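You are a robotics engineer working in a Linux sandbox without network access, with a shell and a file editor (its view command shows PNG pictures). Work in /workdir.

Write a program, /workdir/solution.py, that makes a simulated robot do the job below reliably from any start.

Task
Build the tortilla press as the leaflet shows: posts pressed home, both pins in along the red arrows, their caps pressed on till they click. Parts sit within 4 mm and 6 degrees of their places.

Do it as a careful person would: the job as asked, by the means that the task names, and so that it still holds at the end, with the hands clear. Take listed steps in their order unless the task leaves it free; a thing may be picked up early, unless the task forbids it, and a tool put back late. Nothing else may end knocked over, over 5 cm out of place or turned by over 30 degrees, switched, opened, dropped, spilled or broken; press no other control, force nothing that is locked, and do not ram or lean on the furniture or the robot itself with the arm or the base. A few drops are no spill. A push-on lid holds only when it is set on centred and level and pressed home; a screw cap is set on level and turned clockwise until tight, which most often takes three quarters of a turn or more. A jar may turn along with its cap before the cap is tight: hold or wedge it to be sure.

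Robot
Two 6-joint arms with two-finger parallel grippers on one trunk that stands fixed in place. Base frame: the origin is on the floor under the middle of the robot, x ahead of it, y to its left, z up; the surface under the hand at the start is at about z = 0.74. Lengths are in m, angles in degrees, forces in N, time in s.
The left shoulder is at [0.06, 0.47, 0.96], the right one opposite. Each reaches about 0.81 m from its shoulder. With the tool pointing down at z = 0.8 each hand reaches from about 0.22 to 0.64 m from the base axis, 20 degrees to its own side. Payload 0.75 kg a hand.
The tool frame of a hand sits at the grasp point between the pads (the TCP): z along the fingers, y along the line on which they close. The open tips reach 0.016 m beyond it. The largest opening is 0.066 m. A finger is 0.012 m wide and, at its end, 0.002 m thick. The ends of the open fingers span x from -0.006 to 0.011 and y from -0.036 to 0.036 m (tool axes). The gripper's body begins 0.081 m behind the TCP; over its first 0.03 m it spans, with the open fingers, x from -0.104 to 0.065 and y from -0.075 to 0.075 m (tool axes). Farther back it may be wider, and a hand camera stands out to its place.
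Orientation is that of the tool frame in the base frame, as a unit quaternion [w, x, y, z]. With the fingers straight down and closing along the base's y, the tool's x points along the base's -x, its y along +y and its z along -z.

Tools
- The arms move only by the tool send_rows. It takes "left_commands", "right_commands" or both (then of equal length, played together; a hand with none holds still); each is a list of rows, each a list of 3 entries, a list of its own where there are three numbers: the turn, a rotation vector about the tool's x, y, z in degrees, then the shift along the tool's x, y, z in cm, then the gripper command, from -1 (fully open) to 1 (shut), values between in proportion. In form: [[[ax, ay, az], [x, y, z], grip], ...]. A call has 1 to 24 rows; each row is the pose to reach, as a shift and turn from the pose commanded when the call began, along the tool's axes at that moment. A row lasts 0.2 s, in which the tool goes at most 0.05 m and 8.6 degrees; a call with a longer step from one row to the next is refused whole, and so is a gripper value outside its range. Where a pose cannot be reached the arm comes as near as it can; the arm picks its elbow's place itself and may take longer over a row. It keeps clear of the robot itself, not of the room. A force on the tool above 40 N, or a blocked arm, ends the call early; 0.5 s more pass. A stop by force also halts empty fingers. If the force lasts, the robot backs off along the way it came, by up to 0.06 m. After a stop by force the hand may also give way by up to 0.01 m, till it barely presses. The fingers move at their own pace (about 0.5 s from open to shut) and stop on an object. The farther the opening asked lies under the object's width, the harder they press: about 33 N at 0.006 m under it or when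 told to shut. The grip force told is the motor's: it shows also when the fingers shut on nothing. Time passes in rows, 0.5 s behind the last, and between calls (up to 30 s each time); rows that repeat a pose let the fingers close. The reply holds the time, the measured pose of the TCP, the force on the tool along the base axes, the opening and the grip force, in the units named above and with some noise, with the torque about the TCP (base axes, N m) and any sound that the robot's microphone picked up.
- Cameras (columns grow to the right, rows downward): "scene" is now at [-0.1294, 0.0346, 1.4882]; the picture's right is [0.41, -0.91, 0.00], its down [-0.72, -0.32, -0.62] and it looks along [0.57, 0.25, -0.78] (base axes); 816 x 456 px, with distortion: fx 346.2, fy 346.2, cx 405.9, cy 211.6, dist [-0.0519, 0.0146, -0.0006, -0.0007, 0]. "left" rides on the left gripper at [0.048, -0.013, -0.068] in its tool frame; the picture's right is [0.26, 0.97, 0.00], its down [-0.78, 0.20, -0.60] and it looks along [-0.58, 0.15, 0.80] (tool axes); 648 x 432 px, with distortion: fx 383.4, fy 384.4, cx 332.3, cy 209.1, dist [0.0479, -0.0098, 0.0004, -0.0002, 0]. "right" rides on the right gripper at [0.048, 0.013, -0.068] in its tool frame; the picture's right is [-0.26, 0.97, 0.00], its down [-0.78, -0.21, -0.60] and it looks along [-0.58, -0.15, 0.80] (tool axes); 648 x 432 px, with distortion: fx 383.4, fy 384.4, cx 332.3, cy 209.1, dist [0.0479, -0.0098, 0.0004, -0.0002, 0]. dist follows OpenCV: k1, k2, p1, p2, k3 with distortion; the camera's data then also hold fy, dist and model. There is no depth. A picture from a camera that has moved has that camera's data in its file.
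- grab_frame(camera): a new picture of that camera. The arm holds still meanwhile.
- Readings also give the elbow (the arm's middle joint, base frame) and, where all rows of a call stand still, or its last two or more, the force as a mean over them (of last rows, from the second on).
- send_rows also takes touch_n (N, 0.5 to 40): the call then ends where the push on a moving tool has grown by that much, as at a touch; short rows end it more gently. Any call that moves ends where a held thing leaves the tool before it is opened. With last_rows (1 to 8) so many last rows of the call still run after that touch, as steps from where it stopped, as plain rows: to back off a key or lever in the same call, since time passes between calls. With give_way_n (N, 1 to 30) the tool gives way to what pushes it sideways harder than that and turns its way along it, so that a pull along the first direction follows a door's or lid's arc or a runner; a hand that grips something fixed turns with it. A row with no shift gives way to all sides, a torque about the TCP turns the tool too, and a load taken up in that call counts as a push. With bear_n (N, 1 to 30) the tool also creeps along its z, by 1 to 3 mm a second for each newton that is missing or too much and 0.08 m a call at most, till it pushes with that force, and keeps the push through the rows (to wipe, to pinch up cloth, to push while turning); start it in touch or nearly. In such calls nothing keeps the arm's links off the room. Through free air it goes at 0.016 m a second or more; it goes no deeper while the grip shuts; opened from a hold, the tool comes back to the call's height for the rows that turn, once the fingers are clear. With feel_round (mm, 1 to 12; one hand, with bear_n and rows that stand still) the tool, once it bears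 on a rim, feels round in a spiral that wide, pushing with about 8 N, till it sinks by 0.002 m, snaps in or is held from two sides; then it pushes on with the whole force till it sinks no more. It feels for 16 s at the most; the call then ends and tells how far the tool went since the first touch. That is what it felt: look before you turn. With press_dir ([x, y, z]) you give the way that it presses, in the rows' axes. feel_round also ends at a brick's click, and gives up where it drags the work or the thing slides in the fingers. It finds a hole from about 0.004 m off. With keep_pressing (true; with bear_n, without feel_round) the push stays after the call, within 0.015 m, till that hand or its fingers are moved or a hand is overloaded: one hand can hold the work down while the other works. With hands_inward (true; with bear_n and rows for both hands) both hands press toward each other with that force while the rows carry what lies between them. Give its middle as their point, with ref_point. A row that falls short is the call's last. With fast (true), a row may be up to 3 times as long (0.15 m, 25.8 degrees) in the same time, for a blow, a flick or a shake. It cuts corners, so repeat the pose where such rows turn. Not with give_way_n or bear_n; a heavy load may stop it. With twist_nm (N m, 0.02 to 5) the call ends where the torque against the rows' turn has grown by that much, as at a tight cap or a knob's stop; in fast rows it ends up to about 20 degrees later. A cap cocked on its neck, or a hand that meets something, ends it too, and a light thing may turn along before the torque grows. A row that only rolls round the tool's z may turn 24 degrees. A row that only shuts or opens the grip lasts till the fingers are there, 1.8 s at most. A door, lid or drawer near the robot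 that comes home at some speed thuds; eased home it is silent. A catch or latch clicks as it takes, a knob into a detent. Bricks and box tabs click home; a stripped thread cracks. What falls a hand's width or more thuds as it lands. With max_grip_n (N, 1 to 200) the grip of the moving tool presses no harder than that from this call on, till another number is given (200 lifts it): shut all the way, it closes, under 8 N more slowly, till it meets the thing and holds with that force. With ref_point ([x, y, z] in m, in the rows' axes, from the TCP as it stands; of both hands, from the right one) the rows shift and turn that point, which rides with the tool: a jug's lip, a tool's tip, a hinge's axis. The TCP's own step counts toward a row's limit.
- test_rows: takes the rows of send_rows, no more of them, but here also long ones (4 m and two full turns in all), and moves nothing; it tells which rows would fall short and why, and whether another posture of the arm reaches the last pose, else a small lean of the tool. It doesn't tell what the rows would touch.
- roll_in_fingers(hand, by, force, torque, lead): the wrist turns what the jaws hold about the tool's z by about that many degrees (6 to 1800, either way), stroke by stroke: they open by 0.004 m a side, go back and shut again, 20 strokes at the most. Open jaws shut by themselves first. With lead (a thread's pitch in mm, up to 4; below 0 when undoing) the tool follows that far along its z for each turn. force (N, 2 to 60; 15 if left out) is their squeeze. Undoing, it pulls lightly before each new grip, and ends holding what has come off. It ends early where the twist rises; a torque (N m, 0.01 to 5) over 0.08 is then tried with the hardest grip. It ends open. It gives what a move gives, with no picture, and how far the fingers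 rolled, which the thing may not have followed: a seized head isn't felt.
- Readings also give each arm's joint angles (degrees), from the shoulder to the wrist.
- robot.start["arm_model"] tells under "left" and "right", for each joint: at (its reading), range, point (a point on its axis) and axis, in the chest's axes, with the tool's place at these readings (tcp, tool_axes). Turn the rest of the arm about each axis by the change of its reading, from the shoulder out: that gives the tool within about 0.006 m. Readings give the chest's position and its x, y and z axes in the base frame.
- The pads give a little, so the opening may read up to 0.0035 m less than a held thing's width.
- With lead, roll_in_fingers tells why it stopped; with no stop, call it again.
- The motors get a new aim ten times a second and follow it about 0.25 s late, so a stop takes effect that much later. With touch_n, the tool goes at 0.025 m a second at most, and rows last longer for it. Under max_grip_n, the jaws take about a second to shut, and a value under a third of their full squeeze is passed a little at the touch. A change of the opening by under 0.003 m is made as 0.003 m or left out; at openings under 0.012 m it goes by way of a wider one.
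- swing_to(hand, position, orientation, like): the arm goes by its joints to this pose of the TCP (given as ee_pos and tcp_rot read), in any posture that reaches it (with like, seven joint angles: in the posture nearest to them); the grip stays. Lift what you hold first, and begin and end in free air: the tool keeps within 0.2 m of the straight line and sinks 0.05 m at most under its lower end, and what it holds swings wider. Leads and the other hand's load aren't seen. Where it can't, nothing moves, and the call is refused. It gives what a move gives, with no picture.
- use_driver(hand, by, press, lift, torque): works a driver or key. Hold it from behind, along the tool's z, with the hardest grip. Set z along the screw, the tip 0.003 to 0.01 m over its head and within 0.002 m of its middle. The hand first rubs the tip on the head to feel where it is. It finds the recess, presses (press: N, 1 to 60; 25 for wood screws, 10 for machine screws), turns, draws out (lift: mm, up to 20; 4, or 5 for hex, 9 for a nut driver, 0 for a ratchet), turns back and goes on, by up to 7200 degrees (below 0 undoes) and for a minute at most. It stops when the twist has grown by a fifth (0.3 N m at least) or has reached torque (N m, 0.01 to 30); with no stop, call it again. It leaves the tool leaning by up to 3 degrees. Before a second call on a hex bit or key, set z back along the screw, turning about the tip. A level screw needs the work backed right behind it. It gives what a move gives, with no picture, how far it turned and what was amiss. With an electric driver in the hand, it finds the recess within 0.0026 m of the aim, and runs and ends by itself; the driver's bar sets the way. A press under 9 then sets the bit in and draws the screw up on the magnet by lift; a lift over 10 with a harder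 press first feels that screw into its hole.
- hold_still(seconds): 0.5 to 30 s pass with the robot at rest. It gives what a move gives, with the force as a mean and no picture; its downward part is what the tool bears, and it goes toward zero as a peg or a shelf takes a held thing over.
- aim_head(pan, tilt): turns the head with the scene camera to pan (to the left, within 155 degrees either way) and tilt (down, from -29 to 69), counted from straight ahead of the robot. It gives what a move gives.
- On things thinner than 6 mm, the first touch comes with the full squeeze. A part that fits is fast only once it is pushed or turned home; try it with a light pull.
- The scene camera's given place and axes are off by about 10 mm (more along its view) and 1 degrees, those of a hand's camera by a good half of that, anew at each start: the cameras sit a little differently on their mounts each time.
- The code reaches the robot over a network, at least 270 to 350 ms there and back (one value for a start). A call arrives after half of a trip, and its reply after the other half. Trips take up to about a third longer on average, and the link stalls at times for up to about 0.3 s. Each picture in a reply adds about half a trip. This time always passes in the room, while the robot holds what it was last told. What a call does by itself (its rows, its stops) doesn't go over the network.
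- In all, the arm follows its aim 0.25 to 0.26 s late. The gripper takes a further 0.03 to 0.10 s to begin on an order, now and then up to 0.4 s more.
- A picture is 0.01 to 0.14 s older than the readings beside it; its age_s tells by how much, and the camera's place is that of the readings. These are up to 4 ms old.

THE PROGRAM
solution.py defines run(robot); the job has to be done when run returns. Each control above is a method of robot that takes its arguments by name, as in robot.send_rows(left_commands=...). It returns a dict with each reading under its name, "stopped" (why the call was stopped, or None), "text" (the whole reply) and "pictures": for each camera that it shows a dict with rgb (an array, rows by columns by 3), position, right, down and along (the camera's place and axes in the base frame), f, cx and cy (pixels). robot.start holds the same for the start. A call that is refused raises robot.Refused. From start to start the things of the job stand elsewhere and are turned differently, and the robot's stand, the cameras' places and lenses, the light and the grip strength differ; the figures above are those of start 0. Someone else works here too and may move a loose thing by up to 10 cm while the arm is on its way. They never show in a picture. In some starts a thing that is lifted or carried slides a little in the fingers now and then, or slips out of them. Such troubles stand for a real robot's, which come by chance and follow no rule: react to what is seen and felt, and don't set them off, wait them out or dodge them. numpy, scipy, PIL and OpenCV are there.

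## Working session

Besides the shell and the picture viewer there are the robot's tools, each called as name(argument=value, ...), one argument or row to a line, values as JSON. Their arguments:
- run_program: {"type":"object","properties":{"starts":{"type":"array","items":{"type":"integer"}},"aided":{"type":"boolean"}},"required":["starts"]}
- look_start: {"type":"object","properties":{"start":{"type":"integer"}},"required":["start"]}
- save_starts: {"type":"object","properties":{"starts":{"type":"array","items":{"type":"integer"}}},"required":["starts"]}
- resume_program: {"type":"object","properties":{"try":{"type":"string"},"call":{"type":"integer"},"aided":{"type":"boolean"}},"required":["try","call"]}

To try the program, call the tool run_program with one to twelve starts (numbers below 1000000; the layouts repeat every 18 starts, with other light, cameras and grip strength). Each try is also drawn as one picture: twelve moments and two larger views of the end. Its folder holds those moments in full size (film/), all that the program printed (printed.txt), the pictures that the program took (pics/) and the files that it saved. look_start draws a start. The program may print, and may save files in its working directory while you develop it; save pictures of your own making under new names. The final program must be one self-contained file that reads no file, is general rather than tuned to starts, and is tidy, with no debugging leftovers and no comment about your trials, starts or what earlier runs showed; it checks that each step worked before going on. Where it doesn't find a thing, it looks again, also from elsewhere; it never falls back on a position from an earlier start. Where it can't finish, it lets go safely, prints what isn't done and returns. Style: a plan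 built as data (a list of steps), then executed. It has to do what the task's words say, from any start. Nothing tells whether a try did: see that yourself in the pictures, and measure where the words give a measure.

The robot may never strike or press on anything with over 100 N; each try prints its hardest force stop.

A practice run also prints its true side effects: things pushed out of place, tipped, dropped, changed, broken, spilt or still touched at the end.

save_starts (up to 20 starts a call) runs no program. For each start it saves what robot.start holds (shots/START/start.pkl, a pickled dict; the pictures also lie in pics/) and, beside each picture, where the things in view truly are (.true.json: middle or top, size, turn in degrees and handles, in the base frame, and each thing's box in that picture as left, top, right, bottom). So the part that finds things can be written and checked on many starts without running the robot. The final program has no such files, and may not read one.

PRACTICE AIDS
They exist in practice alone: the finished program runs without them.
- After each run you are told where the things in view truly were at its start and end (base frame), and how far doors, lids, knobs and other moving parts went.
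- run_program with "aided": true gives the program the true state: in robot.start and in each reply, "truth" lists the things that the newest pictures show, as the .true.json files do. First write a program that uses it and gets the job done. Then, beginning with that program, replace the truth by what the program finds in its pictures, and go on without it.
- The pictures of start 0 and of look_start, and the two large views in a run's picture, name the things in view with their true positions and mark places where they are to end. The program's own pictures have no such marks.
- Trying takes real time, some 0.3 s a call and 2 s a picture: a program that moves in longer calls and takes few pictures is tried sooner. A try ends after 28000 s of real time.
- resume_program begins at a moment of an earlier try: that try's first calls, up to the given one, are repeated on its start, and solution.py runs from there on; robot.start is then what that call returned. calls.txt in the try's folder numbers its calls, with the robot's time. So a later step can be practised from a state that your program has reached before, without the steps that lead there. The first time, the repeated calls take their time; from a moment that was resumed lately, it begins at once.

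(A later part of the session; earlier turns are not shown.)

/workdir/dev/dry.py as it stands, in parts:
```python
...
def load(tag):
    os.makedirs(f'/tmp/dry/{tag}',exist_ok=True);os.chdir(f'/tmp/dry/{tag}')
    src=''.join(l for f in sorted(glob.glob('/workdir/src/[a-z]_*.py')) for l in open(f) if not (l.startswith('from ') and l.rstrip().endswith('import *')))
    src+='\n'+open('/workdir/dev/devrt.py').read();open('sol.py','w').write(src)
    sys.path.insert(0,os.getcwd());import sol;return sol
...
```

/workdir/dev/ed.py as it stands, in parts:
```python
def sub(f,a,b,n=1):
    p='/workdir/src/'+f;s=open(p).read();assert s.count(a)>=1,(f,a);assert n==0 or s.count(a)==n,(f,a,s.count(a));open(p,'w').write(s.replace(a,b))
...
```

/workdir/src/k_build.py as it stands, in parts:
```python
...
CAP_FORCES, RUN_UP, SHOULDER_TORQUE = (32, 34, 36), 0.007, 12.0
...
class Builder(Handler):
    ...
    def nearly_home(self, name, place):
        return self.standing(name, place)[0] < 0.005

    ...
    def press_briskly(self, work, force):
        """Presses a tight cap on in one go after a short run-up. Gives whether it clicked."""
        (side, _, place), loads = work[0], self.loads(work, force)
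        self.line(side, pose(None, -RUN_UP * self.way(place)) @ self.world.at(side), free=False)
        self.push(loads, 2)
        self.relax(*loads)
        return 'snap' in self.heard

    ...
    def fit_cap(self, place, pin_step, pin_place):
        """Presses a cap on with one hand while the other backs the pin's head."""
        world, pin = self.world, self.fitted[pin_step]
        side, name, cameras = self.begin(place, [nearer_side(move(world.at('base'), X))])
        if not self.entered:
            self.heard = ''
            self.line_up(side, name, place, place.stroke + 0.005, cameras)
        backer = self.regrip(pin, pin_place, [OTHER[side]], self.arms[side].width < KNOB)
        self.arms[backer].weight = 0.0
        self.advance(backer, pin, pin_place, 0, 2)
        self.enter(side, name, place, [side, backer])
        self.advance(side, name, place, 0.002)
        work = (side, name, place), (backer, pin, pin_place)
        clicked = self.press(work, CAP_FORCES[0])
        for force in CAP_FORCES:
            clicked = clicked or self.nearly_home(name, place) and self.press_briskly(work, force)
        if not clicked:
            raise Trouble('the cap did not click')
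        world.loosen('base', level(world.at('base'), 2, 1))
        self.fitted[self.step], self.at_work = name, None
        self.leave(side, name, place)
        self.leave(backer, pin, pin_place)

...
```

```bash
cd /workdir && python3 dev/caps.py 025 020 018 017; cat dev/caps.py; cat src/j_handle.py
```

```text
025_start101 | x=540 14:17 20:23 26:23 32:26 b32:33* | x=325 8:11 14:18*
025_start108 | x=291 20:24 26:29* | x=514 14:16 20:21*
025_start111 | x=294 14:15 20:25* | x=518 14:21 20:24 26:28 32:28 b32:36
025_start119 | x=527 20:19 26:24 32:27 b32:31 b32:33* | x=306 14:18 20:23*
025_start126 | x=268 20:19 26:29* | x=490 8:8 14:15*
025_start95 | x=474 8:8 14:14* | x=259 14:16 20:22*
020_start77 | x=475 20:23 26:28* | x=265 8:11 14:15 20:25 26:28 32:29*
020_start79 | x=484 8:9 14:15* | x=272 14:14 20:22*
020_start81 | x=283 20:24 26:29* | x=502 8:12 14:17*
020_start82 | x=527 14:17 20:22* | x=306 14:14 20:20*
020_start83 | x=542 8:11 14:19* | x=330 14:16 20:22*
020_start88 | x=306 8:10 15:15* | x=500 14:14 20:20 26:24 32:27 b32:31*
020_start89 | x=475 8:10 14:18 20:25 26:29 33:32* | x=264 8:7 14:15 20:22 26:29 32:30*
020_start90 | x=271 20:25 26:32* | x=492 14:14 20:22*
020_start92 | x=470 20:22 26:29* | x=261 14:17 20:24*
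020_start93 | x=294 20:23 26:27* | x=514 8:10 14:14*
020_start96 | x=503 14:16 20:19* | x=290 14:17 20:23*
020_start98 | x=516 14:17 20:20* | x=300 20:23 26:27*
018_start56 | x=470 14:14 20:21* | x=260 8:7 14:14*
018_start59 | x=486 14:17 20:25* | x=273 14:20 20:22*
018_start61 | x=471 14:17 20:23* | x=262 14:14 20:23*
018_start63 | x=286 20:23 26:25* | x=500 14:20 20:21*
018_start64 | x=513 14:15 20:21* | x=296 14:17 20:23*
018_start66 | x=514 14:16 20:21* | x=303 20:22 26:29*
018_start67 | x=493 8:9 14:17 20:25 26:26 32:28* | x=272 14:18 20:24*
018_start68 | x=484 14:21 20:23* | x=263 20:26 26:31*
018_start69 | x=271 14:18 20:23* | x=485 20:24 26:27*
018_start73 | x=487 8:8 14:13* | x=270 8:15 14:15*
018_start74 | x=470 8:10 14:16*
018_start76 | x=505 26:24 32:27 b32:30 b32:33 b32:34* | x=282 20:21 26:27*
017_start56
017_start59
017_start61
017_start63
017_start64
017_start66
017_start67
017_start68
017_start69
017_start73
017_start74
017_start76
import sys,glob,re
for batch in sys.argv[1:]:
    for f in sorted(glob.glob(f'/workdir/runs/{batch}_*/log.txt')):
        step=None;out={}
        for l in open(f):
            m=re.search(r'======== \d+ (.*?)  t=',l)
            if m: step=m.group(1);brisk=0;snap=False
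            if step and 'cap' in step:
                if 'press_briskly' in l: brisk+=1
                if 'heard' in l and 'snap' in l: snap=True
                m=re.search(r'< push \[(.*?)\] (\w+) p \[(.*?)\] F \[(.*?)\].*\| .* F \[(.*?)\]',l)
                if m:
                    import numpy as np
                    n=lambda s:np.linalg.norm(np.array(s.replace(',',' ').split(),float))
                    if n(m.group(1))>5: out.setdefault(step,[m.group(3).split()[0]]).append(f"{'b' if brisk else ''}{n(m.group(1)):.0f}:{n(m.group(4)):.0f}{'*' if snap else ''}")
        print(f.split('/')[-2],*[f'| x={float(v[0]):.0f} '+' '.join(v[1:][-5:] if len(v)>5 else v[1:][-2:]) for k,v in out.items()])
from i_plan import *

# ---------------------------------------------------------------- handling parts

SET_DOWN_COST, PASS_COST = 3.0, 3.5
AJAR = 0.03
BASE_SPOT, BASE_LEEWAY = np.array([0.385, -0.005]), np.array([0.02, 0.026])
WALL_GRASPS = pinches((0, 0, DECK - 0.005), 'x', np.arange(160, 201, 10), 0.007, 0.033)


def nearer_side(point):
    return min(SIDES, key=lambda side: norm(point - shoulder(side)))


def dragged(T, grip, shifts, steps=6):
    """Poses of the base while a point on it is drawn by each of the shifts, and the rest trails along."""
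    path = [np.tile(T, (len(shifts), 1, 1))]
    for _ in range(steps):
        point = move(path[-1], grip)
        spin = np.cross(point - path[-1][:, :3, 3], shifts / steps)[:, 2] / (grip[:2] @ grip[:2] + 0.0095)
        path.append(pose(None, point + shifts / steps) @ Rz(np.degrees(spin)) @ pose(None, -point) @ path[-1])


class Handler(Planner):
    """Picks parts up, sets them down, passes them from hand to hand and slides them on the table."""

    def __init__(self, robot):
        super().__init__(robot)
        self.fitted = {}

    def confirm(self, side, name):
        """Makes sure with the hand's camera that a part is about where it is thought to be."""
        world, kind, picture = self.world, KIT[name], self.snap(side)
        before, parent = world.at(name), world.parent[name]
        posts = [other for other in world.riders('base') if parent == 'base' and 'post' in other and other != name]
        parent_seen = parent in FLAT and any([self.spot(picture, other) for other in (parent, *posts)])
        seen = self.spot(picture, name)
        if parent is None and (seen is False or seen and kind not in ROUND_PARTS and picture.fits[name].share < 0.7):
            if self.find(picture, name, True):
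                seen = True
                world.reframe(name, inv(world.at(name)) @ likest(kind, world.at(name), before))
        if seen is False and not (name in world.slack and parent_seen):
            self.lose_sight(name)
            raise Trouble(f'the {kind} is not where it was')
        distance, degrees = gap(before, world.at(name))
        if distance > 0.015 or degrees > 12:
            raise Trouble(f'the {kind} lies otherwise than expected')

    def lose_sight(self, name):
        """A loose part that isn't where it was thought to be has to be searched for anew."""
        if name not in ('base', *self.fitted.values()) and self.world.parent[name] not in SIDES:
            self.world.forget(name)

    def close_on(self, side, name, grasp, posture):
        """Goes by way of a posture to a grasp on a thing and shuts the fingers on it."""
        world, G, width = self.world, grasp.poses[0], grasp.widths[0]
        self.set_grip(side, width + OPEN_BY)
        self.go(side, posture)
        self.confirm(side, name)
        self.line(side, world.at(name) @ G @ shift(z=-0.022))
        self.confirm(side, name)
        T = world.at(name) @ G
        self.line(side, T, 0.04, free=False)
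        self.settle(side, T, PAD, within=0.0012, tries=2, free=False)
        self.set_grip(side, 0)
        least, most = -0.004, 0.005 if name == 'base' else 0.002
        if KIT[name] in ROUND_PARTS and width:
            least, most = -0.0022, 0.0002
        if not least < self.arms[side].opening - width < most:
            self.back_off(side, width + OPEN_BY)
            self.lose_sight(name)
            raise Trouble(f'the fingers did not close squarely on the {KIT[name]}')

    def hold(self, side, name, grasp):
        """From now on the part rides with the hand, squared up between the pads."""
        T, G, arm = self.world.at(name, side), grasp.poses[0], self.arms[side]
        point = move(T @ G, PAD)
        T = pose(None, point * (1, 0, 1)) @ aligned(T[:3, :3] @ G[:3, 1], Y) @ pose(None, -point) @ T
        self.world.put(name, T, in_fingers(T, 1.5, 2.5) + spread(0.3, 0.3), side, KIT[name])
        arm.width, arm.weight = arm.opening, WEIGHT.get(KIT[name], 0.0)

    def back_off(self, side, opening):
        self.set_grip(side, opening)
        self.line(side, self.world.at(side) @ shift(z=-0.03), 0.04, free=False)
        self.line(side, shift(z=0.02) @ self.world.at(side), free=False)

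    def let_go(self, side, onto=None):
        """Opens the hand on what it holds and draws back."""
        world, arm, name = self.world, self.arms[side], self.world.held(side)
        self.relax(side)
        world.attach(name, onto)
        world.loosen(name, level(world.at(name), 1, 0.7, 0.7, 0.7, world.shape(name).middle))
        arm.weight = 0.0
        self.back_off(side, arm.opening + LET_GO_BY)

    def pick(self, side, name, grasp, frame, posture):
        self.park(OTHER[side])
        self.world.reframe(name, inv(self.world.at(name)) @ frame)
        self.close_on(side, name, grasp, posture)
        self.hold(side, name, grasp)
        self.line(side, shift(z=0.045) @ self.world.at(side), free=False)
        self.look(side, name)

    def set_down(self, side, name, spot, posture):
        """Sets a held part down at a spot on the table."""
        world = self.world
        self.park(OTHER[side])
        self.go(side, posture)
        self.look(side, name)
        T = spot @ inv(world.local[name])
        self.line(side, shift(z=0.006) @ T)
        self.line(side, shift(z=-0.001) @ T, 0.02, free=False, force=(self.arms[side].weight + 1.5) * Z)
        spot = pose(None, (world.at(name) - spot)[:3, 3] * (1, 1, 0)) @ spot
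        self.let_go(side)
        world.put(name, spot, level(spot, 2, 3, 0.3, 0.3), None, KIT[name])
        self.confirm(side, name)

    def pass_over(self, giver, name, giver_posture, frame, grasp, posture):
        """One hand holds a part out and the other takes it."""
        world, taker = self.world, OTHER[giver]
        self.park(taker)
        self.go(giver, giver_posture)
        self.line(giver, tool_at(giver, giver_posture))
        self.look(giver, name)
        world.reframe(name, frame)
        self.close_on(taker, name, grasp, posture)
        self.hold(taker, name, grasp)
        self.arms[giver].weight = 0.0
        self.set_grip(giver, self.arms[giver].opening + LET_GO_BY)
        self.line(giver, world.at(giver) @ shift(z=-0.05), 0.04)
        self.look(taker, name)

    def transfers(self, name, starts, ends):
        """The cheapest way to change a grasp: cost, the hand and grasp to begin with, and what to do once it is held.

        The starts give each hand's grasps and their costs; the ends give what each of the part's grasps then costs."""
        kind, options = KIT[name], [(np.inf, None, None, None)]
        if kind != 'pin':
            cost, *how = self.by_table(name, starts, ends)
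            if how:
                side, g, spot, posture = how
                options.append((cost + SET_DOWN_COST, side, g, partial(self.set_down, side, name, spot, posture)))
        for side, (held, costs) in starts.items():
            if kind != 'plate' and OTHER[side] in ends:
                cost, *way = self.by_air(name, side, held, costs, ends[OTHER[side]])
                if way:
                    options.append((cost + PASS_COST, side, way[0], partial(self.pass_over, side, name, *way[1:])))
        return min(options, key=lambda option: option[0])

    def stepping_stones(self, grasps, ends):
        """Costs of grasps to go by where no single change leads to a wanted one: those that leave room for it."""
        pads = move(grasps.poses, PAD)
        room = norm(pads[:, None] - pads[np.isfinite(list(ends.values())).any(0)], axis=-1).max(1)
        return {side: 3 * self.rng.random(len(pads)) + 100 * np.clip(0.03 - room, 0, None) for side in SIDES}

    def held_by(self, name, G):
        """Describes a held part by the one of its equivalent frames in which the tool is at G."""
        self.world.reframe(name, inv(G @ self.world.local[name]))

    def pick_for(self, names, ends):
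        """Picks up one of the named parts, so that it gets most easily to one of the wanted grasps."""
        grasps = GRASPS[KIT[names[0]]]
        self.make_out(names)
        free = self.world.empty_hands()
        picks = {(name, side): self.picks(side, name, grasps) for name in names for side in free}
        options = [((choice.costs + ends[side]).min(), name, side, (choice.costs + ends[side]).argmin())
                   for (name, side), choice in picks.items() if side in ends]
        ease = {name: min(picks[name, side].costs.min() for side in free) for name in names}
        name = min(names, key=ease.get)
        if min(options, default=[np.inf])[0] > 5.5:
            if ease[name] > 4.5 and self.draw_in(name):
                return
            cost, side, g, _ = self.transfers(name, {side: (grasps, picks[name, side].costs) for side in free}, ends)
            options.append((cost, name, side, g))
            options += [(picks[name, side].costs.min() + 30, name, side, picks[name, side].costs.argmin())
                        for side in free]
        cost, name, side, g = min(options, key=lambda option: option[0])
        if np.isfinite(cost):
            self.pick(side, name, grasps.only(g), picks[name, side].frames[g], picks[name, side].postures[g])
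        elif not self.make_room(name):
            raise Trouble(f'there is no way to pick up the {KIT[name]}')

    def bring(self, names, place, sides):
        """Gets one of the named parts into one of the hands, held so that it can be set in its place."""
        world, grasps = self.world, GRASPS[place.kind]
        ends = {side: self.placings(side, names[0], grasps, place).costs for side in sides}
        if not any(np.isfinite(costs).any() for costs in ends.values()):
            raise Trouble(f'the place for the {place.kind} is out of reach')
        for rounds in range(9):
            name = next((name for name in names if world.parent[name] in SIDES), None)
            if not name:
                self.pick_for(names, ends)
                continue
            side, held = world.parent[name], self.holding(world.parent[name])
            choice = self.placings(side, name, held.only(0), place)
            direct = choice.costs[0] if side in sides else np.inf
            if direct > 6 + rounds:
                starts = {side: (held, held.costs)}
                cost, _, g, how = self.transfers(name, starts, ends)
                if not np.isfinite(min(cost, direct)):
                    cost, _, g, how = self.transfers(name, starts, self.stepping_stones(grasps, ends))
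                if cost < direct - rounds:
                    self.held_by(name, held.poses[g])
                    how()
                    continue
            if np.isfinite(direct):
                return side, name, choice.postures[0]
        raise Trouble(f'there is no way to get a good hold of the {place.kind}')

    def fingertip_places(self, side, name):
        """Tool poses with the shut pads on top of a lying part, the easiest first, and their costs."""
        T, shape = self.world.at(name), self.world.shape(name)
        size = np.ptp(shape.points, axis=0)
        along, near, azimuth, tilt = grid([0, -0.3, 0.3], [0, 0.009], np.arange(0, 360, 15), [-20, 0, 20, 35, 44, 50])
        points = move(T, shape.middle + along[:, None] * size * (size == size.max()))
        points += near[:, None] * unit(shoulder(side) - points) * (KIT[name] not in ROUND_PARTS)
        points[:, 2] = move(T, shape.points)[:, 2].max() + 0.005 * np.sin(np.radians(abs(tilt)))
        # Only the pads have grip: the hand leans so that they touch, and not the bare side of the fingers.
        touches = pose(None, points) @ Rz(azimuth) @ Ry(180 - tilt) @ Rz(180) @ shift(-PAD[0], 0, -TIP)
        extra = 3 * abs(along) + 200 * near + self.rng.random(len(tilt))
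        stops = np.stack([shift(z=0.04) @ touches, touches])
        costs = self.rate(side, stops, [[AJAR], [0]], self.around(name), extra, len(tilt))[0]
        best = np.argsort(costs)[:min(30, np.isfinite(costs).sum())]
        return touches[best], extra[best]

    def useful_shifts(self, side, name):
        """Shifts by which a part can slide on the table, and how hard it would then be to pick up."""
        T, shape = self.world.at(name), self.world.shape(name)
        middle, obstacles = move(T, shape.middle), self.around(name)
        heading, length = grid(np.arange(0, 360, 15), [0.04, 0.08, 0.13])
        shifts = move(Rz(heading), X) * length[:, None]
        room = np.array([clearance([(pose(None, share * shifts) @ T, shape)], obstacles, False)
                         for share in np.linspace(0, 1, 9)])
        inside = self.inside_edge(middle + shifts)
        fine = (room[1:] > np.clip(room[0] - 0.002, -0.001, 0.006)).all(0)
        fine &= inside > min(self.inside_edge(middle) - 0.001, 0.025)
        costs = 25 * np.clip(norm((middle + shifts - shoulder(side))[:, :2], axis=1) - 0.5, 0, None) + 8 * length
        costs += 80 * np.clip(0.03 - room[-1], 0, None) + 40 * np.clip(0.04 - inside, 0, None)
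        picks = [self.picks(side, name, GRASPS[KIT[name]], pose(None, 0.85 * v) @ T).costs.min() for v in shifts[fine]]
        return shifts[fine], costs[fine] + np.minimum(picks, 6)

    def tipping(self, name, touches, shifts):
        """What it costs to draw a part by a point so near its leading edge that it would rather tip than slide."""
        points = move(self.world.at(name), self.world.shape(name).points)
        outline = ConvexHull(points[:, :2]).equations
        lowest_edge = PAD[0] * (1 - np.sign(touches[:, 2, 0].round(2)))
        bearing = move(touches @ shift(lowest_edge, 0, TIP), np.zeros(3)) + 0.6 * np.ptp(points[:, 2]) * unit(shifts)
        return 600 * np.clip((bearing[:, :2] @ outline[:, :2].T + outline[:, 2]).max(1) + 0.003, 0, 0.012)

    def draw_in(self, name):
        """Slides a part that lies too far off or too close to others, with a fingertip on its top."""
        world, shape, T = self.world, self.world.shape(name), self.world.at(name)
        options = []
        for side in world.empty_hands() if world.parent[name] is None else ():
            touches, awkward = self.fingertip_places(side, name)
            shifts, costs = self.useful_shifts(side, name) if len(touches) else ((), ())
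            if len(shifts):
                t, s = grid(range(len(touches)), range(len(shifts)))
                drawn = [pose(None, share * shifts[s]) @ touches[t] for share in (0, 0.5, 1)]
                extra = awkward[t] + costs[s] + self.tipping(name, touches[t], shifts[s])
                costs, postures = self.rate(side, np.stack([shift(z=0.04) @ touches[t], *drawn]),
                                            [[AJAR], [0], [0], [0]], self.around(name), extra)
                i = costs.argmin()
                options.append((costs[i], side, touches[t[i]], shifts[s[i]], postures[i]))
        cost, *how = min(options, key=lambda option: option[0], default=[np.inf])
        if not np.isfinite(cost):
            return False
        side, touch, way, posture = how
        self.park(OTHER[side])
        self.set_grip(side, AJAR)
        self.go(side, posture)
        self.confirm(side, name)
        self.set_grip(side, 0)
        touch = pose(None, move(world.at(name), shape.middle) - move(T, shape.middle)) @ touch
        self.line(side, shift(z=0.005) @ touch)
        self.settle(side, shift(z=0.005) @ touch, within=0.0015, tries=2)
        self.line(side, touch, free=False, force=8 * Z)
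        self.line(side, pose(None, way) @ touch, 0.04, free=False, force=8 * Z - 4 * unit(way))
        self.line(side, shift(z=0.05) @ world.at(side), free=False)
        self.set_grip(side, AJAR)
        T = pose(None, 0.85 * way) @ world.at(name)
        world.put(name, T, level(T, 12, 10, 0.3, 0.3, shape.middle), None, KIT[name])
        picture = self.snap(side)
        if not (self.spot(picture, name) and picture.fits[name].share > 0.75 or self.find(picture, name, True)):
            self.lose_sight(name)
            raise Trouble(f'the {KIT[name]} did not come along')
        return True

    # -- bringing the base to where both hands reach all round it

    def off_centre(self, T):
        return T[..., :2, 3] - (max(BASE_SPOT[0], self.table[0, 0] + 0.118), BASE_SPOT[1])

    def base_cost(self, T):
        return np.sum((self.off_centre(T) / BASE_LEEWAY) ** 2, -1) + (T[..., 0, 0] * SOCKET_Y / BASE_LEEWAY[1]) ** 2

    def loose_parts(self):
        return [name for name in self.world.kind if name not in (*FLAT, 'plate') and self.world.parent[name] is None]

    def base_grips(self):
        """Ways to hold the base: by the wall between two empty sockets, or by a post that stands in it."""
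        world, grips = self.world, []
        for y in (-SOCKET_Y, SOCKET_Y):
            posts = [name for name in world.riders('base') if 'post' in name and world.local[name][1, 3] * y > 0]
            by_posts = [(name, world.local[name], GRASPS[KIT[name]]) for name in posts]
            grips += by_posts or [('base', shift(y=y), WALL_GRASPS)]
        return [(name, T[:3, 3], grasps._replace(poses=T @ grasps.poses)) for name, T, grasps in grips]

    def best_slide(self, rating, ignore=()):
        """The slide of the base that is rated best: its cost, its path, the hand, the grasp and the first posture."""
        world, shape = self.world, SHAPES['base']
        T, obstacles = world.at('base'), self.bodies(['base', *world.riders('base'), *ignore, *SIDES])
        posts = [(world.at(name), world.shape(name)) for name in self.loose_parts()
                 if 'post' in name and name not in ignore]
        shifts = np.c_[tuple(grid(np.arange(-0.18, 0.1, 0.015), np.arange(-0.12, 0.121, 0.015), [0]))]
        options, now = [], rating(T[None])[0]
        for name, point, grasps in self.base_grips():
            paths = dragged(T, point, shifts)
            costs = rating(paths[-1]) + 10 * norm(shifts, axis=1)
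            some = np.flatnonzero((costs < now - 0.8) & (paths[-1, :, 0, 3] > min(T[0, 3], self.table[0, 0] + 0.11)))
            for bodies, wanted in [(obstacles, 0.012)] + [([post], 0.032) for post in posts]:
                if len(some):
                    room = np.array([clearance([(path[some], shape)], bodies, False) for path in paths])
                    some = some[(room[1:] > np.clip(room[0] - 0.001, 0, wanted)).all(0)]
            options += [(costs[i], paths[:, i], name, grasps) for i in some[np.argsort(costs[some])][:40:4]]
        for cost, path, name, grasps in sorted(options, key=lambda option: option[0]):
            def stops(at):
                end = path[-1] @ inv(T) @ at
                return np.concatenate([pick_stops(at)[:3], [end, end @ shift(z=-0.03)]])

            around = self.bodies([name, *ignore, *SIDES])
            choices = {side: self.choose(side, T[None], grasps, stops, [OPEN_BY] * 5, around)
                       for side in world.empty_hands()}
            side = min(choices, key=lambda side: choices[side].costs.min())
            g = choices[side].costs.argmin()
            if choices[side].costs[g] < 6:
                return cost, path, side, grasps.only(g), choices[side].postures[g]
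        return (now,)

    def set_aside(self, name, keep_off):
        """Puts a part somewhere on the table that is clear of the given bodies."""
        grasps = GRASPS[KIT[name]]
        any_grasp = {side: grasps.costs for side in SIDES}
        if self.world.parent[name] not in SIDES:
            self.pick_for([name], any_grasp)
        side = self.world.parent[name]
        if side in SIDES:
            held = self.holding(side)
            _, *how = self.by_table(name, {side: (held, held.costs)}, any_grasp, keep_off, anyhow=True)
            if not how:
                raise Trouble(f'there is no room to set the {KIT[name]} aside')
            self.held_by(name, held.poses[how[1]])
            self.set_down(side, name, *how[2:])

    def stand_aside(self, side):
        """Takes a hand out of the way; what it holds stays as level as it is."""
        if self.world.held(side):
            ahead = self.world.joints(side) * (0, 1, 1, 1, 1, 1)
            aside = pose(tool_at(side, ahead)[:3, :3], (0.45, -SIDES[side] * 0.37, 0.9))
            self.go(side, joints_near(side, aside, ahead))
        self.park(side)

    def slide_base(self, path, side, grasp, posture):
        """Draws the base along a path and looks where it and the other things then are."""
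        world = self.world
        self.stand_aside(OTHER[side])
        self.close_on(side, 'base', grasp, posture)
        G = world.at(side, 'base')
        drag = -7 * unit((path[-1] @ G - path[0] @ G)[:3, 3])
        self.line(side, path[-1] @ G, 0.04, free=False, force=drag, via=path[1:-1] @ G)
        self.relax(side)
        T = world.at(side) @ inv(G)
        T = shift(T[0, 3], T[1, 3], TABLE) @ Rz(np.degrees(np.arctan2(T[1, 0], T[0, 0])))
        world.put('base', T, level(T, 3, 3, 0.3, 0.1, G[:3, 3]), None, 'base')
        self.back_off(side, grasp.widths[0] + LET_GO_BY)
        self.look(side, 'base')
        self.take_stock()

    def centre_base(self, bearable=2.5):
        """Slides the base to the middle, after clearing away loose parts that are in its way."""
        world = self.world
        for _ in range(6):
            if self.base_cost(world.at('base')) < bearable:
                return
            self.find_missing()
            cost, *slide = self.best_slide(self.base_cost)
            loose = self.loose_parts() * (not any(map(world.held, SIDES)))
            free_cost, *free_slide = self.best_slide(self.base_cost, loose)
            if free_cost < cost - 2.5:
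                swept = [(T, SHAPES['base']) for T in free_slide[0]]
                room = {name: clearance([(world.at(name)[None], world.shape(name))], swept, False)[0] for name in loose}
                self.set_aside(min(room, key=room.get), swept)
            elif slide:
                self.slide_base(*slide)
            else:
                return

    def lift_and_centre(self, name, place):
        """Where no hand can take a part straight to its place, one lifts it while the other centres the base."""
        world, grasps, base = self.world, GRASPS[place.kind], self.world.at('base')
        if world.parent[name] in SIDES or self.base_cost(base) < 1:
            return
        direct = [self.picks(side, name, grasps).costs + self.placings(side, name, grasps, place).costs
                  for side in SIDES]
        if np.min(direct) > 6:
            world.local['base'] = shift(*(-0.6 * self.off_centre(base))) @ base
            ends = {side: self.placings(side, name, grasps, place).costs for side in SIDES}
            world.local['base'] = base
            self.pick_for([name], ends)
            self.centre_base(1)

    def make_room(self, name):
        """Slides the base away from a part that can't be got at beside it. Gives whether it did."""
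        part = [(self.world.at(name), self.world.shape(name))]
        _, *slide = self.best_slide(lambda T: -200 * clearance([(T, SHAPES['base'])], part, False))
        if slide:
            self.slide_base(*slide)
        return bool(slide)
```

```bash
cd /workdir && python3 - <<'E'
import sys;sys.path.insert(0,'/workdir/dev')
from ed import *
sub('k_build.py',"""        for force in CAP_FORCES:
            clicked = clicked or self.nearly_home(name, place) and self.press_briskly(work, force)
""","""        for force in np.add(CAP_FORCES, min(2 * self.attempt, 6)):
            clicked = clicked or self.nearly_home(name, place) and self.press_briskly(work, force)
""")
E
cat src/a_geo.py src/b_shapes.py src/c_arms.py
```

```text
"""Builds the tortilla press: four posts, the plate and the lever, two pins and their caps.

The parts are found by fitting their shapes to the cameras' pictures. The same pictures tell a Kalman filter how far off
the arms' readings are, so that one hand can set a part in while the other watches it or holds against it.
The job itself is the list PLAN at the end of the file."""
from contextlib import suppress
from functools import lru_cache, partial
from typing import NamedTuple

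import cv2
import numpy as np
from scipy.spatial import ConvexHull
from scipy.spatial.transform import Rotation

# ---------------------------------------------------------------- geometry

inv = np.linalg.inv
norm = np.linalg.norm
X, Y, Z = np.eye(3)


def pose(R=None, p=(0, 0, 0)):
    R, p = np.eye(3) if R is None else R, np.asarray(p, float)
    T = np.zeros(np.broadcast_shapes(R.shape[:-2], p.shape[:-1]) + (4, 4))
    T[..., :3, :3], T[..., :3, 3], T[..., 3, 3] = R, p, 1
    return T


def shift(x=0.0, y=0.0, z=0.0):
    return pose(None, np.stack(np.broadcast_arrays(x, y, z), -1))


def about(axis, degrees):
    a = np.radians(degrees)
    T = np.tile(np.eye(4), np.shape(a) + (1, 1))
    i, j = (axis + 1) % 3, (axis + 2) % 3
    T[..., i, i] = T[..., j, j] = np.cos(a)
    T[..., j, i], T[..., i, j] = np.sin(a), -np.sin(a)
    return T


def Rx(degrees):
    return about(0, degrees)


def Ry(degrees):
    return about(1, degrees)


def Rz(degrees):
    return about(2, degrees)


def turn(vector):
    """The turn by a rotation vector in degrees."""
    return pose(Rotation.from_rotvec(vector, degrees=True).as_matrix())


def move(T, points):
    points = np.asarray(points, float)
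    if points.ndim == 1:
        return T[..., :3, :3] @ points + T[..., :3, 3]
    return points @ np.swapaxes(T[..., :3, :3], -1, -2) + T[..., None, :3, 3]


def twist(v):
    """Pose of a step given as a shift in m and a turn in rad."""
    v = np.asarray(v, float)
    return pose(Rotation.from_rotvec(v[..., 3:]).as_matrix(), v[..., :3])


def twist_of(T):
    return np.concatenate([T[..., :3, 3], Rotation.from_matrix(T[..., :3, :3]).as_rotvec()], -1)


def gap(A, B):
    """Distance in m and angle in degrees between two poses."""
    v = twist_of(inv(A) @ B)
    return norm(v[..., :3], axis=-1), np.degrees(norm(v[..., 3:], axis=-1))


def between(A, B, count):
    """Poses on the straight way from A to B, without A."""
    return A @ twist(np.arange(1, count + 1)[:, None] / count * twist_of(inv(A) @ B))


def adjoint(T):
    R = T[:3, :3]
    return np.block([[R, np.cross(T[:3, 3], R.T).T], [np.zeros((3, 3)), R]])


def unit(v):
    return v / np.maximum(norm(v, axis=-1, keepdims=True), 1e-12)


def angle(a, b):
    return np.degrees(np.arccos(np.clip(np.sum(unit(a) * unit(b), -1), -1, 1)))


def aligned(a, b):
    """The least turn that takes direction a to direction b."""
    return turn(unit(np.cross(a, b)) * angle(a, b))


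def wrap(a):
    return (a + 180) % 360 - 180


def spread(mm, degrees):
    """Covariance of a pose from its standard deviations along and about its axes."""
    return np.diag(np.r_[np.ones(3) * mm / 1000, np.radians(np.ones(3) * degrees)] ** 2)


def grid(*axes):
    """Every combination of the given values, as one flat array for each."""
    return [a.ravel() for a in np.meshgrid(*axes, indexing='ij')]
from a_geo import *

# ---------------------------------------------------------------- shapes

ROUND, SHARP, OPENING, MARK = range(4)
OAK, PINE, WALNUT, RED, STEEL, BLACK = range(6)
BORE = 0.0055


class Shape:
    """Convex solids, with points along their edges and round the holes and marks on them.

    Each row holds a point, the step to the next, the normals on both sides, the kind of edge and the material."""

    def __init__(self):
        self.solids, self.corners, self.stuffs, self.marks, self.rows = [], [], [], [], []

    def _edge(self, a, b, n1, n2, kind, stuff, pitch):
        count = max(1, int(round(norm(b - a) / pitch)))
        for s in (np.arange(count) + 0.5) / count:
            self.rows.append(np.r_[a + s * (b - a), (b - a) / count, n1, n2, kind, stuff])

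    def loft(self, rings, stuff, pitch=0.002):
        """Adds the solid that is spanned by a row of rings with equally many corners."""
        rings = np.array(rings, float)
        m, k = rings.shape[:2]
        middle = rings.mean((0, 1))
        nxt = np.roll(rings, -1, 1)
        side = unit(np.cross(nxt[1:] - rings[:-1], rings[1:] - nxt[:-1]))
        side *= np.sign(np.sum(side * (rings[:-1] - middle), -1, keepdims=True))
        ends = [unit(np.cross(r - r.mean(0), np.roll(r, -1, 0) - r.mean(0)).sum(0)) for r in rings[[0, -1]]]
        ends = [n * np.sign(n @ (r[0] - middle)) for n, r in zip(ends, rings[[0, -1]])]
        normals = np.vstack([side.reshape(-1, 3), ends])
        points = rings.reshape(-1, 3)
        self.solids.append(np.c_[normals, (points @ normals.T).max(0)])
        self.corners.append(points)
        self.stuffs.append(stuff)
        for i in range(m):
            for j in range(k):
                edges = [(nxt[i, j], side[i - 1, j] if i else ends[0], side[i, j] if i < m - 1 else ends[1])]
                if i < m - 1:
                    edges.append((rings[i + 1, j], side[i, j - 1], side[i, j]))
                for b, n1, n2 in edges:
                    self._edge(rings[i, j], b, n1, n2, SHARP if n1 @ n2 < 0.5 else ROUND, stuff, pitch)
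        return self

    def outline(self, points, normal, kind, stuff):
        points, normal = np.array(points, float), np.array(normal, float)
        nxt = np.roll(points, -1, 0)
        sense = np.sign(np.cross(points, nxt).sum(0) @ normal)
        self.marks.append(points)
        for a, b in zip(points, nxt):
            self._edge(a, b, normal, sense * unit(np.cross(b - a, normal)), kind, stuff, 0.0015)
        return self

    def bore(self, half, y, z, stuff):
        for s in (-1, 1):
            self.outline(disc(s * half, BORE) + (0, y, z), (s, 0, 0), OPENING, stuff)
        return self

    def done(self):
        """Drops the edges that are buried where solids meet."""
        rows = np.array(self.rows)
        keep = np.ones(len(rows), bool)
        for n1, n2 in ((rows[:, 6:9], rows[:, 9:12]), (rows[:, 9:12], rows[:, 6:9])):
            probe = rows[:, :3] + 0.0004 * n1 - 0.0003 * unit(n2 - n1 * np.sum(n1 * n2, 1, keepdims=True))
            for planes in self.solids:
                keep &= (probe @ planes[:, :3].T > planes[:, 3]).any(1)
        self.rows = rows[keep | (rows[:, 12] >= OPENING)]
        self.points = np.vstack(self.corners)
        self.middle = (self.points.min(0) + self.points.max(0)) / 2
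        self.radius = norm(self.points - self.middle, axis=1).max()
        self.skin = thin(np.vstack([self.points, self.rows[:, :3]]), max(0.007, self.radius / 9))
        return self


def thin(points, pitch):
    return points[np.unique(np.floor(points / pitch).astype(int), axis=0, return_index=True)[1]]


def rect(x, y, z, y0=0.0):
    return np.array([(-x, y0 - y, z), (x, y0 - y, z), (x, y0 + y, z), (-x, y0 + y, z)])


def ring(x0, x1, y0, y1, z):
    return np.array([(x0, y0, z), (x1, y0, z), (x1, y1, z), (x0, y1, z)])


def section(x, y, z0, z1):
    return np.array([(-x, y, z0), (x, y, z0), (x, y, z1), (-x, y, z1)])


def disc(x, radius, sides=24):
    a = np.arange(sides) * 2 * np.pi / sides
    return np.c_[np.full(sides, x), radius * np.cos(a), radius * np.sin(a)]


def solids_at(solids, T):
    out = []
    for planes in solids:
        n = planes[:, :3] @ T[:3, :3].T
        out.append(np.c_[n, planes[:, 3] + n @ T[:3, 3]])
    return out


def combined(bodies):
    """One shape made of several, which are given as pairs of a pose and a shape."""
    whole = Shape()
    for T, shape in bodies:
        whole.solids += solids_at(shape.solids, T)
        whole.corners += [move(T, corners) for corners in shape.corners]
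        directions = shape.rows[:, 3:12].reshape(-1, 3, 3) @ T[:3, :3].T
        whole.rows += list(np.c_[move(T, shape.rows[:, :3]), directions.reshape(-1, 9), shape.rows[:, 12:]])
    return whole.done()


def outside(points, solids):
    """How far each point lies outside the solids, at the least; below zero inside."""
    return np.min([(points @ planes[:, :3].T - planes[:, 3]).max(-1) for planes in solids], 0)


# ---------------------------------------------------------------- the kit
# In the base's frame the arrows point along x and the short posts stand at +y. All holes run along x.

TABLE = 0.74
DECK = 0.034
SOCKET_X, SOCKET_Y, TENON = 0.029, 0.112, 0.020
POST_HEIGHT = {'short post': 0.048, 'tall post': 0.070}
POST_HOLE = {'short post': 0.031, 'tall post': 0.053}
RIB_TOP, SHAFT, HEAD, CAP, KNOB = 0.042, 0.094, 0.014, 0.020, 0.011


def base_shape():
    shape = Shape().loft([rect(0.085, 0.138, 0), rect(0.085, 0.138, DECK)], OAK, 0.003)
    half = [(-0.0803, 0.0035), (-0.0603, 0.0035), (-0.0603, 0.010)]
    arrow = np.array([(x, y, DECK) for x, y in half + [(-0.0452, 0)] + [(x, -y) for x, y in half[::-1]]])
    for y, length in ((SOCKET_Y, 0.0145), (-SOCKET_Y, 0.0115)):
        for x in (-SOCKET_X, SOCKET_X):
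            shape.outline(rect(0.0105, length, DECK, y) + (x, 0, 0), Z, OPENING, OAK)
        shape.outline(arrow + (0, y, 0), Z, MARK, RED)
    return shape.done()


def post_shape(kind, body, tenon, stuff):
    shape = Shape().loft([rect(0.01, body, 0), rect(0.01, body, POST_HEIGHT[kind])], stuff)
    shape.loft([rect(0.008, tenon - 0.002, -TENON), rect(0.01, tenon, 0.002 - TENON), rect(0.01, tenon, 0)], stuff)
    return shape.bore(0.01, 0, POST_HOLE[kind], stuff).done()


def plate_shape():
    profile = (0.0838, 0), (0.085, 0.0012), (0.085, 0.0188), (0.0838, 0.02)
    shape = Shape().loft([rect(w, w, z) for w, z in profile], OAK, 0.003)
    shape.loft([section(0.018, y, 0.02, RIB_TOP) for y in (-0.07, 0.127)], OAK)
    return shape.bore(0.018, SOCKET_Y, POST_HOLE['short post'], OAK).done()


def lever_shape():
    shape = Shape().loft([section(w, y, 0, 0.022) for w, y in ((0.018, -0.015), (0.018, 0.17), (0.012, 0.214))], PINE)
    shape.loft([section(w, y, 0, 0.022) for w, y in ((0.012, 0.214), (0.012, 0.2635), (0.007, 0.27))], PINE)
    return shape.bore(0.018, 0, 0.011, PINE).done()


def knob(x0, x1, bevel0, bevel1):
    return [disc(x0, KNOB - bevel0), disc(x0 + bevel0, KNOB), disc(x1 - bevel1, KNOB), disc(x1, KNOB - bevel1)]


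def pin_shape():
    shape = Shape().loft(knob(-HEAD, 0, 0.0016, 0.0006), BLACK)
    return shape.loft([disc(0, 0.0049), disc(SHAFT - 0.002, 0.0049), disc(SHAFT, 0.0029)], STEEL).done()


def cap_shape():
    return Shape().loft(knob(0, CAP, 0.0006, 0.0016), RED).outline(disc(0, BORE), -X, OPENING, RED).done()


def rest_shape():
    shape = Shape().loft([rect(0.088, 0.046, 0), rect(0.088, 0.046, 0.004)], PINE, 0.003)
    edges = len(shape.rows)
    saddles = (-0.054, -0.046, 0.011, 0.016), (0.002, 0.010, 0.011, 0.016), (0.055, 0.083, 0.012, 0.0078)
    for y in (-0.024, 0.024):
        for x0, x1, half, top in saddles:
            shape.loft([ring(x0, x1, y - half, y + half, z) for z in (0.004, top)], PINE, 0.01)
    del shape.rows[edges:]
    return shape.done()


SHAPES = {
    'base': base_shape(),
    'plate': plate_shape(),
    'lever': lever_shape(),
    'rest': rest_shape(),
    'short post': post_shape('short post', 0.018, 0.014, WALNUT),
    'tall post': post_shape('tall post', 0.016, 0.011, PINE),
    'pin': pin_shape(),
    'cap': cap_shape(),
}
ON_REST = {f'{kind} {i + 1}': (kind, shift(x, y, 0.0163)) for kind, x in (('pin', -0.066), ('cap', 0.058))
           for i, y in enumerate((-0.024, 0.024))}
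from b_shapes import *

# ---------------------------------------------------------------- the arms

SIDES = {'left': -1, 'right': 1}
OTHER = {'left': 'right', 'right': 'left'}
UPPER, SKEW, FORE, REACH = np.hypot(0.3, 0.06), np.degrees(np.arctan2(0.3, 0.06)), 0.3, 0.1998
LOWEST, HIGHEST = np.array([[-170, -98, 21, -168, -99, -168], [170, 64, 168, 168, 120, 168]])
WIDEST = 0.066
# In tool axes: a finger's sections as x0, x1, y0, y1, z, and the boxes of the gripper's body as x0, x1, y, z0, z1.
FINGER = [(-0.0004, 0.0098, 0.0, 0.001, 0.0158), (-0.018, 0.0195, 0.0047, 0.0233, -0.034),
          (-0.018, 0.0275, 0.0047, 0.036, -0.039), (-0.026, 0.033, 0.006, 0.040, -0.05),
          (-0.03, 0.033, 0.007, 0.041, -0.081)]
HOUSING = [(-0.035, 0.04, 0.075, -0.081, -0.111), (-0.104, -0.03, 0.035, -0.081, -0.14),
           (0.03, 0.066, 0.035, -0.056, -0.1), (-0.04, 0.04, 0.045, -0.111, -0.2)]


def shoulder(side):
    return np.array([0.06, -SIDES[side] * 0.47, 0.96])


def links(side, q):
    """Frames at the six joints and at the tool."""
    q, s = np.moveaxis(np.asarray(q, float), -1, 0), SIDES[side]
    frames = [pose(None, shoulder(side)) @ Rz(s * q[0])]
    for step in (Ry(q[1] - SKEW), shift(UPPER) @ Ry(q[2] - 90 + SKEW), shift(FORE) @ Rx(s * q[3]), Ry(q[4]),
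                 Rx(s * q[5]), shift(REACH) @ Ry(90)):
        frames.append(frames[-1] @ step)
    return frames


def tool_at(side, q):
    return links(side, q)[-1]


def jacobian(side, q):
    """The tool's twist, in its own axes, for a radian of each joint."""
    frames, s = links(side, q), SIDES[side]
    axes = np.array([F[:3, :3] @ a for F, a in zip(frames, (s * Z, Y, Y, s * X, Y, s * X))])
    return adjoint(inv(frames[-1])) @ np.c_[np.cross([F[:3, 3] for F in frames[:6]], axes), axes].T


def joints_for(side, T, flip):
    """Joint angles for tool poses, with the wrist bent one way (1) or the other (-1); NaN out of reach."""
    s = SIDES[side]
    wrist = T[..., :3, 3] - REACH * T[..., :3, 2] - shoulder(side)
    d = norm(wrist, axis=-1)
    azimuth = np.degrees(np.arctan2(wrist[..., 1], wrist[..., 0]))
    rise = np.degrees(np.arcsin(wrist[..., 2] / d))
    with np.errstate(invalid='ignore'):
        a, b = [np.degrees(np.arccos((u * u + d * d - v * v) / (2 * u * d))) for u, v in ((UPPER, FORE), (FORE, UPPER))]
    M = Ry(rise - b) @ Rz(-azimuth) @ T @ Ry(-90)
    return np.stack([s * azimuth, SKEW - rise - a, 90 - SKEW + a + b,
                     s * np.degrees(np.arctan2(flip * M[..., 1, 0], -flip * M[..., 2, 0])),
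                     flip * np.degrees(np.arccos(np.clip(M[..., 0, 0], -1, 1))),
                     s * np.degrees(np.arctan2(flip * M[..., 0, 1], flip * M[..., 0, 2]))], -1)


def joints_near(side, T, q):
    both = np.stack([joints_for(side, T, flip) for flip in (1, -1)])
    both = q + wrap(both - q)
    return np.where((abs(both[0] - q).sum(-1) <= abs(both[1] - q).sum(-1))[..., None], both[0], both[1])


def finger_rings(opening, s):
    return [ring(x0, x1, s * (opening / 2 + y0), s * (opening / 2 + y1), z) for x0, x1, y0, y1, z in FINGER]


def finger_shape(opening):
    """The outline of the fingertips, as the hand's own camera sees it."""
    shape = Shape()
    for s in (-1, 1):
        shape.loft(finger_rings(opening, s)[:2], BLACK, 0.001)
    shape.done().rows[:, 12] = ROUND
    shape.rows = shape.rows[shape.rows[:, 2] > -0.02]
    return shape


def housed(shape):
    for x0, x1, y, z0, z1 in HOUSING:
        shape.loft([ring(x0, x1, -y, y, z) for z in (z0, z1)], BLACK, 0.02)
    return shape.done()


@lru_cache(None)
def hand_shape(millimetres):
    shape = Shape()
    for s in (-1, 1):
        rings = finger_rings(millimetres / 1000, s)
        shape.loft(rings[:2], BLACK, 0.005).loft(rings[1:4], BLACK, 0.02).loft(rings[3:], BLACK, 0.02)
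    points = np.vstack([housed(shape).points, shape.rows[:, :3]])
    tips = points[:, 2] > -0.03
    shape.skin = np.vstack([thin(points[tips], 0.005), thin(points[~tips], 0.02)])
    return shape


def hand(opening):
    return hand_shape(int(round(opening * 1000)))


def bar(x0, x1, y, z0, z1):
    return Shape().loft([ring(x0, x1, -y, y, z) for z in (z0, z1)], BLACK, 0.03).done()


LIMBS = {1: bar(0.08, UPPER + 0.03, 0.045, -0.04, 0.06), 2: bar(-0.03, FORE + 0.025, 0.042, -0.035, 0.035)}
BULK = housed(Shape())
TRUNK = bar(-0.3, 0.188, 0.62, 0.6, 0.826)
AMPLE = 0.05


def arm_bodies(side, q, opening):
    """The hand and the limbs of an arm, as pairs of a pose and a shape."""
    frames = links(side, q)
    return [(frames[-1], hand(opening))] + [(frames[i], shape) for i, shape in LIMBS.items()]


def clearance(bodies, obstacles, floor=True):
    """The least room, up to AMPLE, between moving bodies (many poses each) and fixed ones."""
    least = np.full(len(bodies[0][0]), AMPLE)
    for T, shape in bodies:
        if floor:
            least = np.minimum(least, (shape.skin @ T[:, 2, :3].T + T[:, 2, 3]).min(0) - TABLE)
        for place, other in obstacles:
            rel = inv(place) @ T
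            close = outside(move(rel, shape.middle), other.solids) < shape.radius + AMPLE
            near = np.flatnonzero(close & (least > -0.004))
            if len(near):
                rel = rel[near].astype(np.float32)
                least[near] = np.min([least[near], outside(move(rel, shape.skin), other.solids).min(1),
                                      outside(move(inv(rel), other.skin), shape.solids).min(1)], 0)
    return least
```

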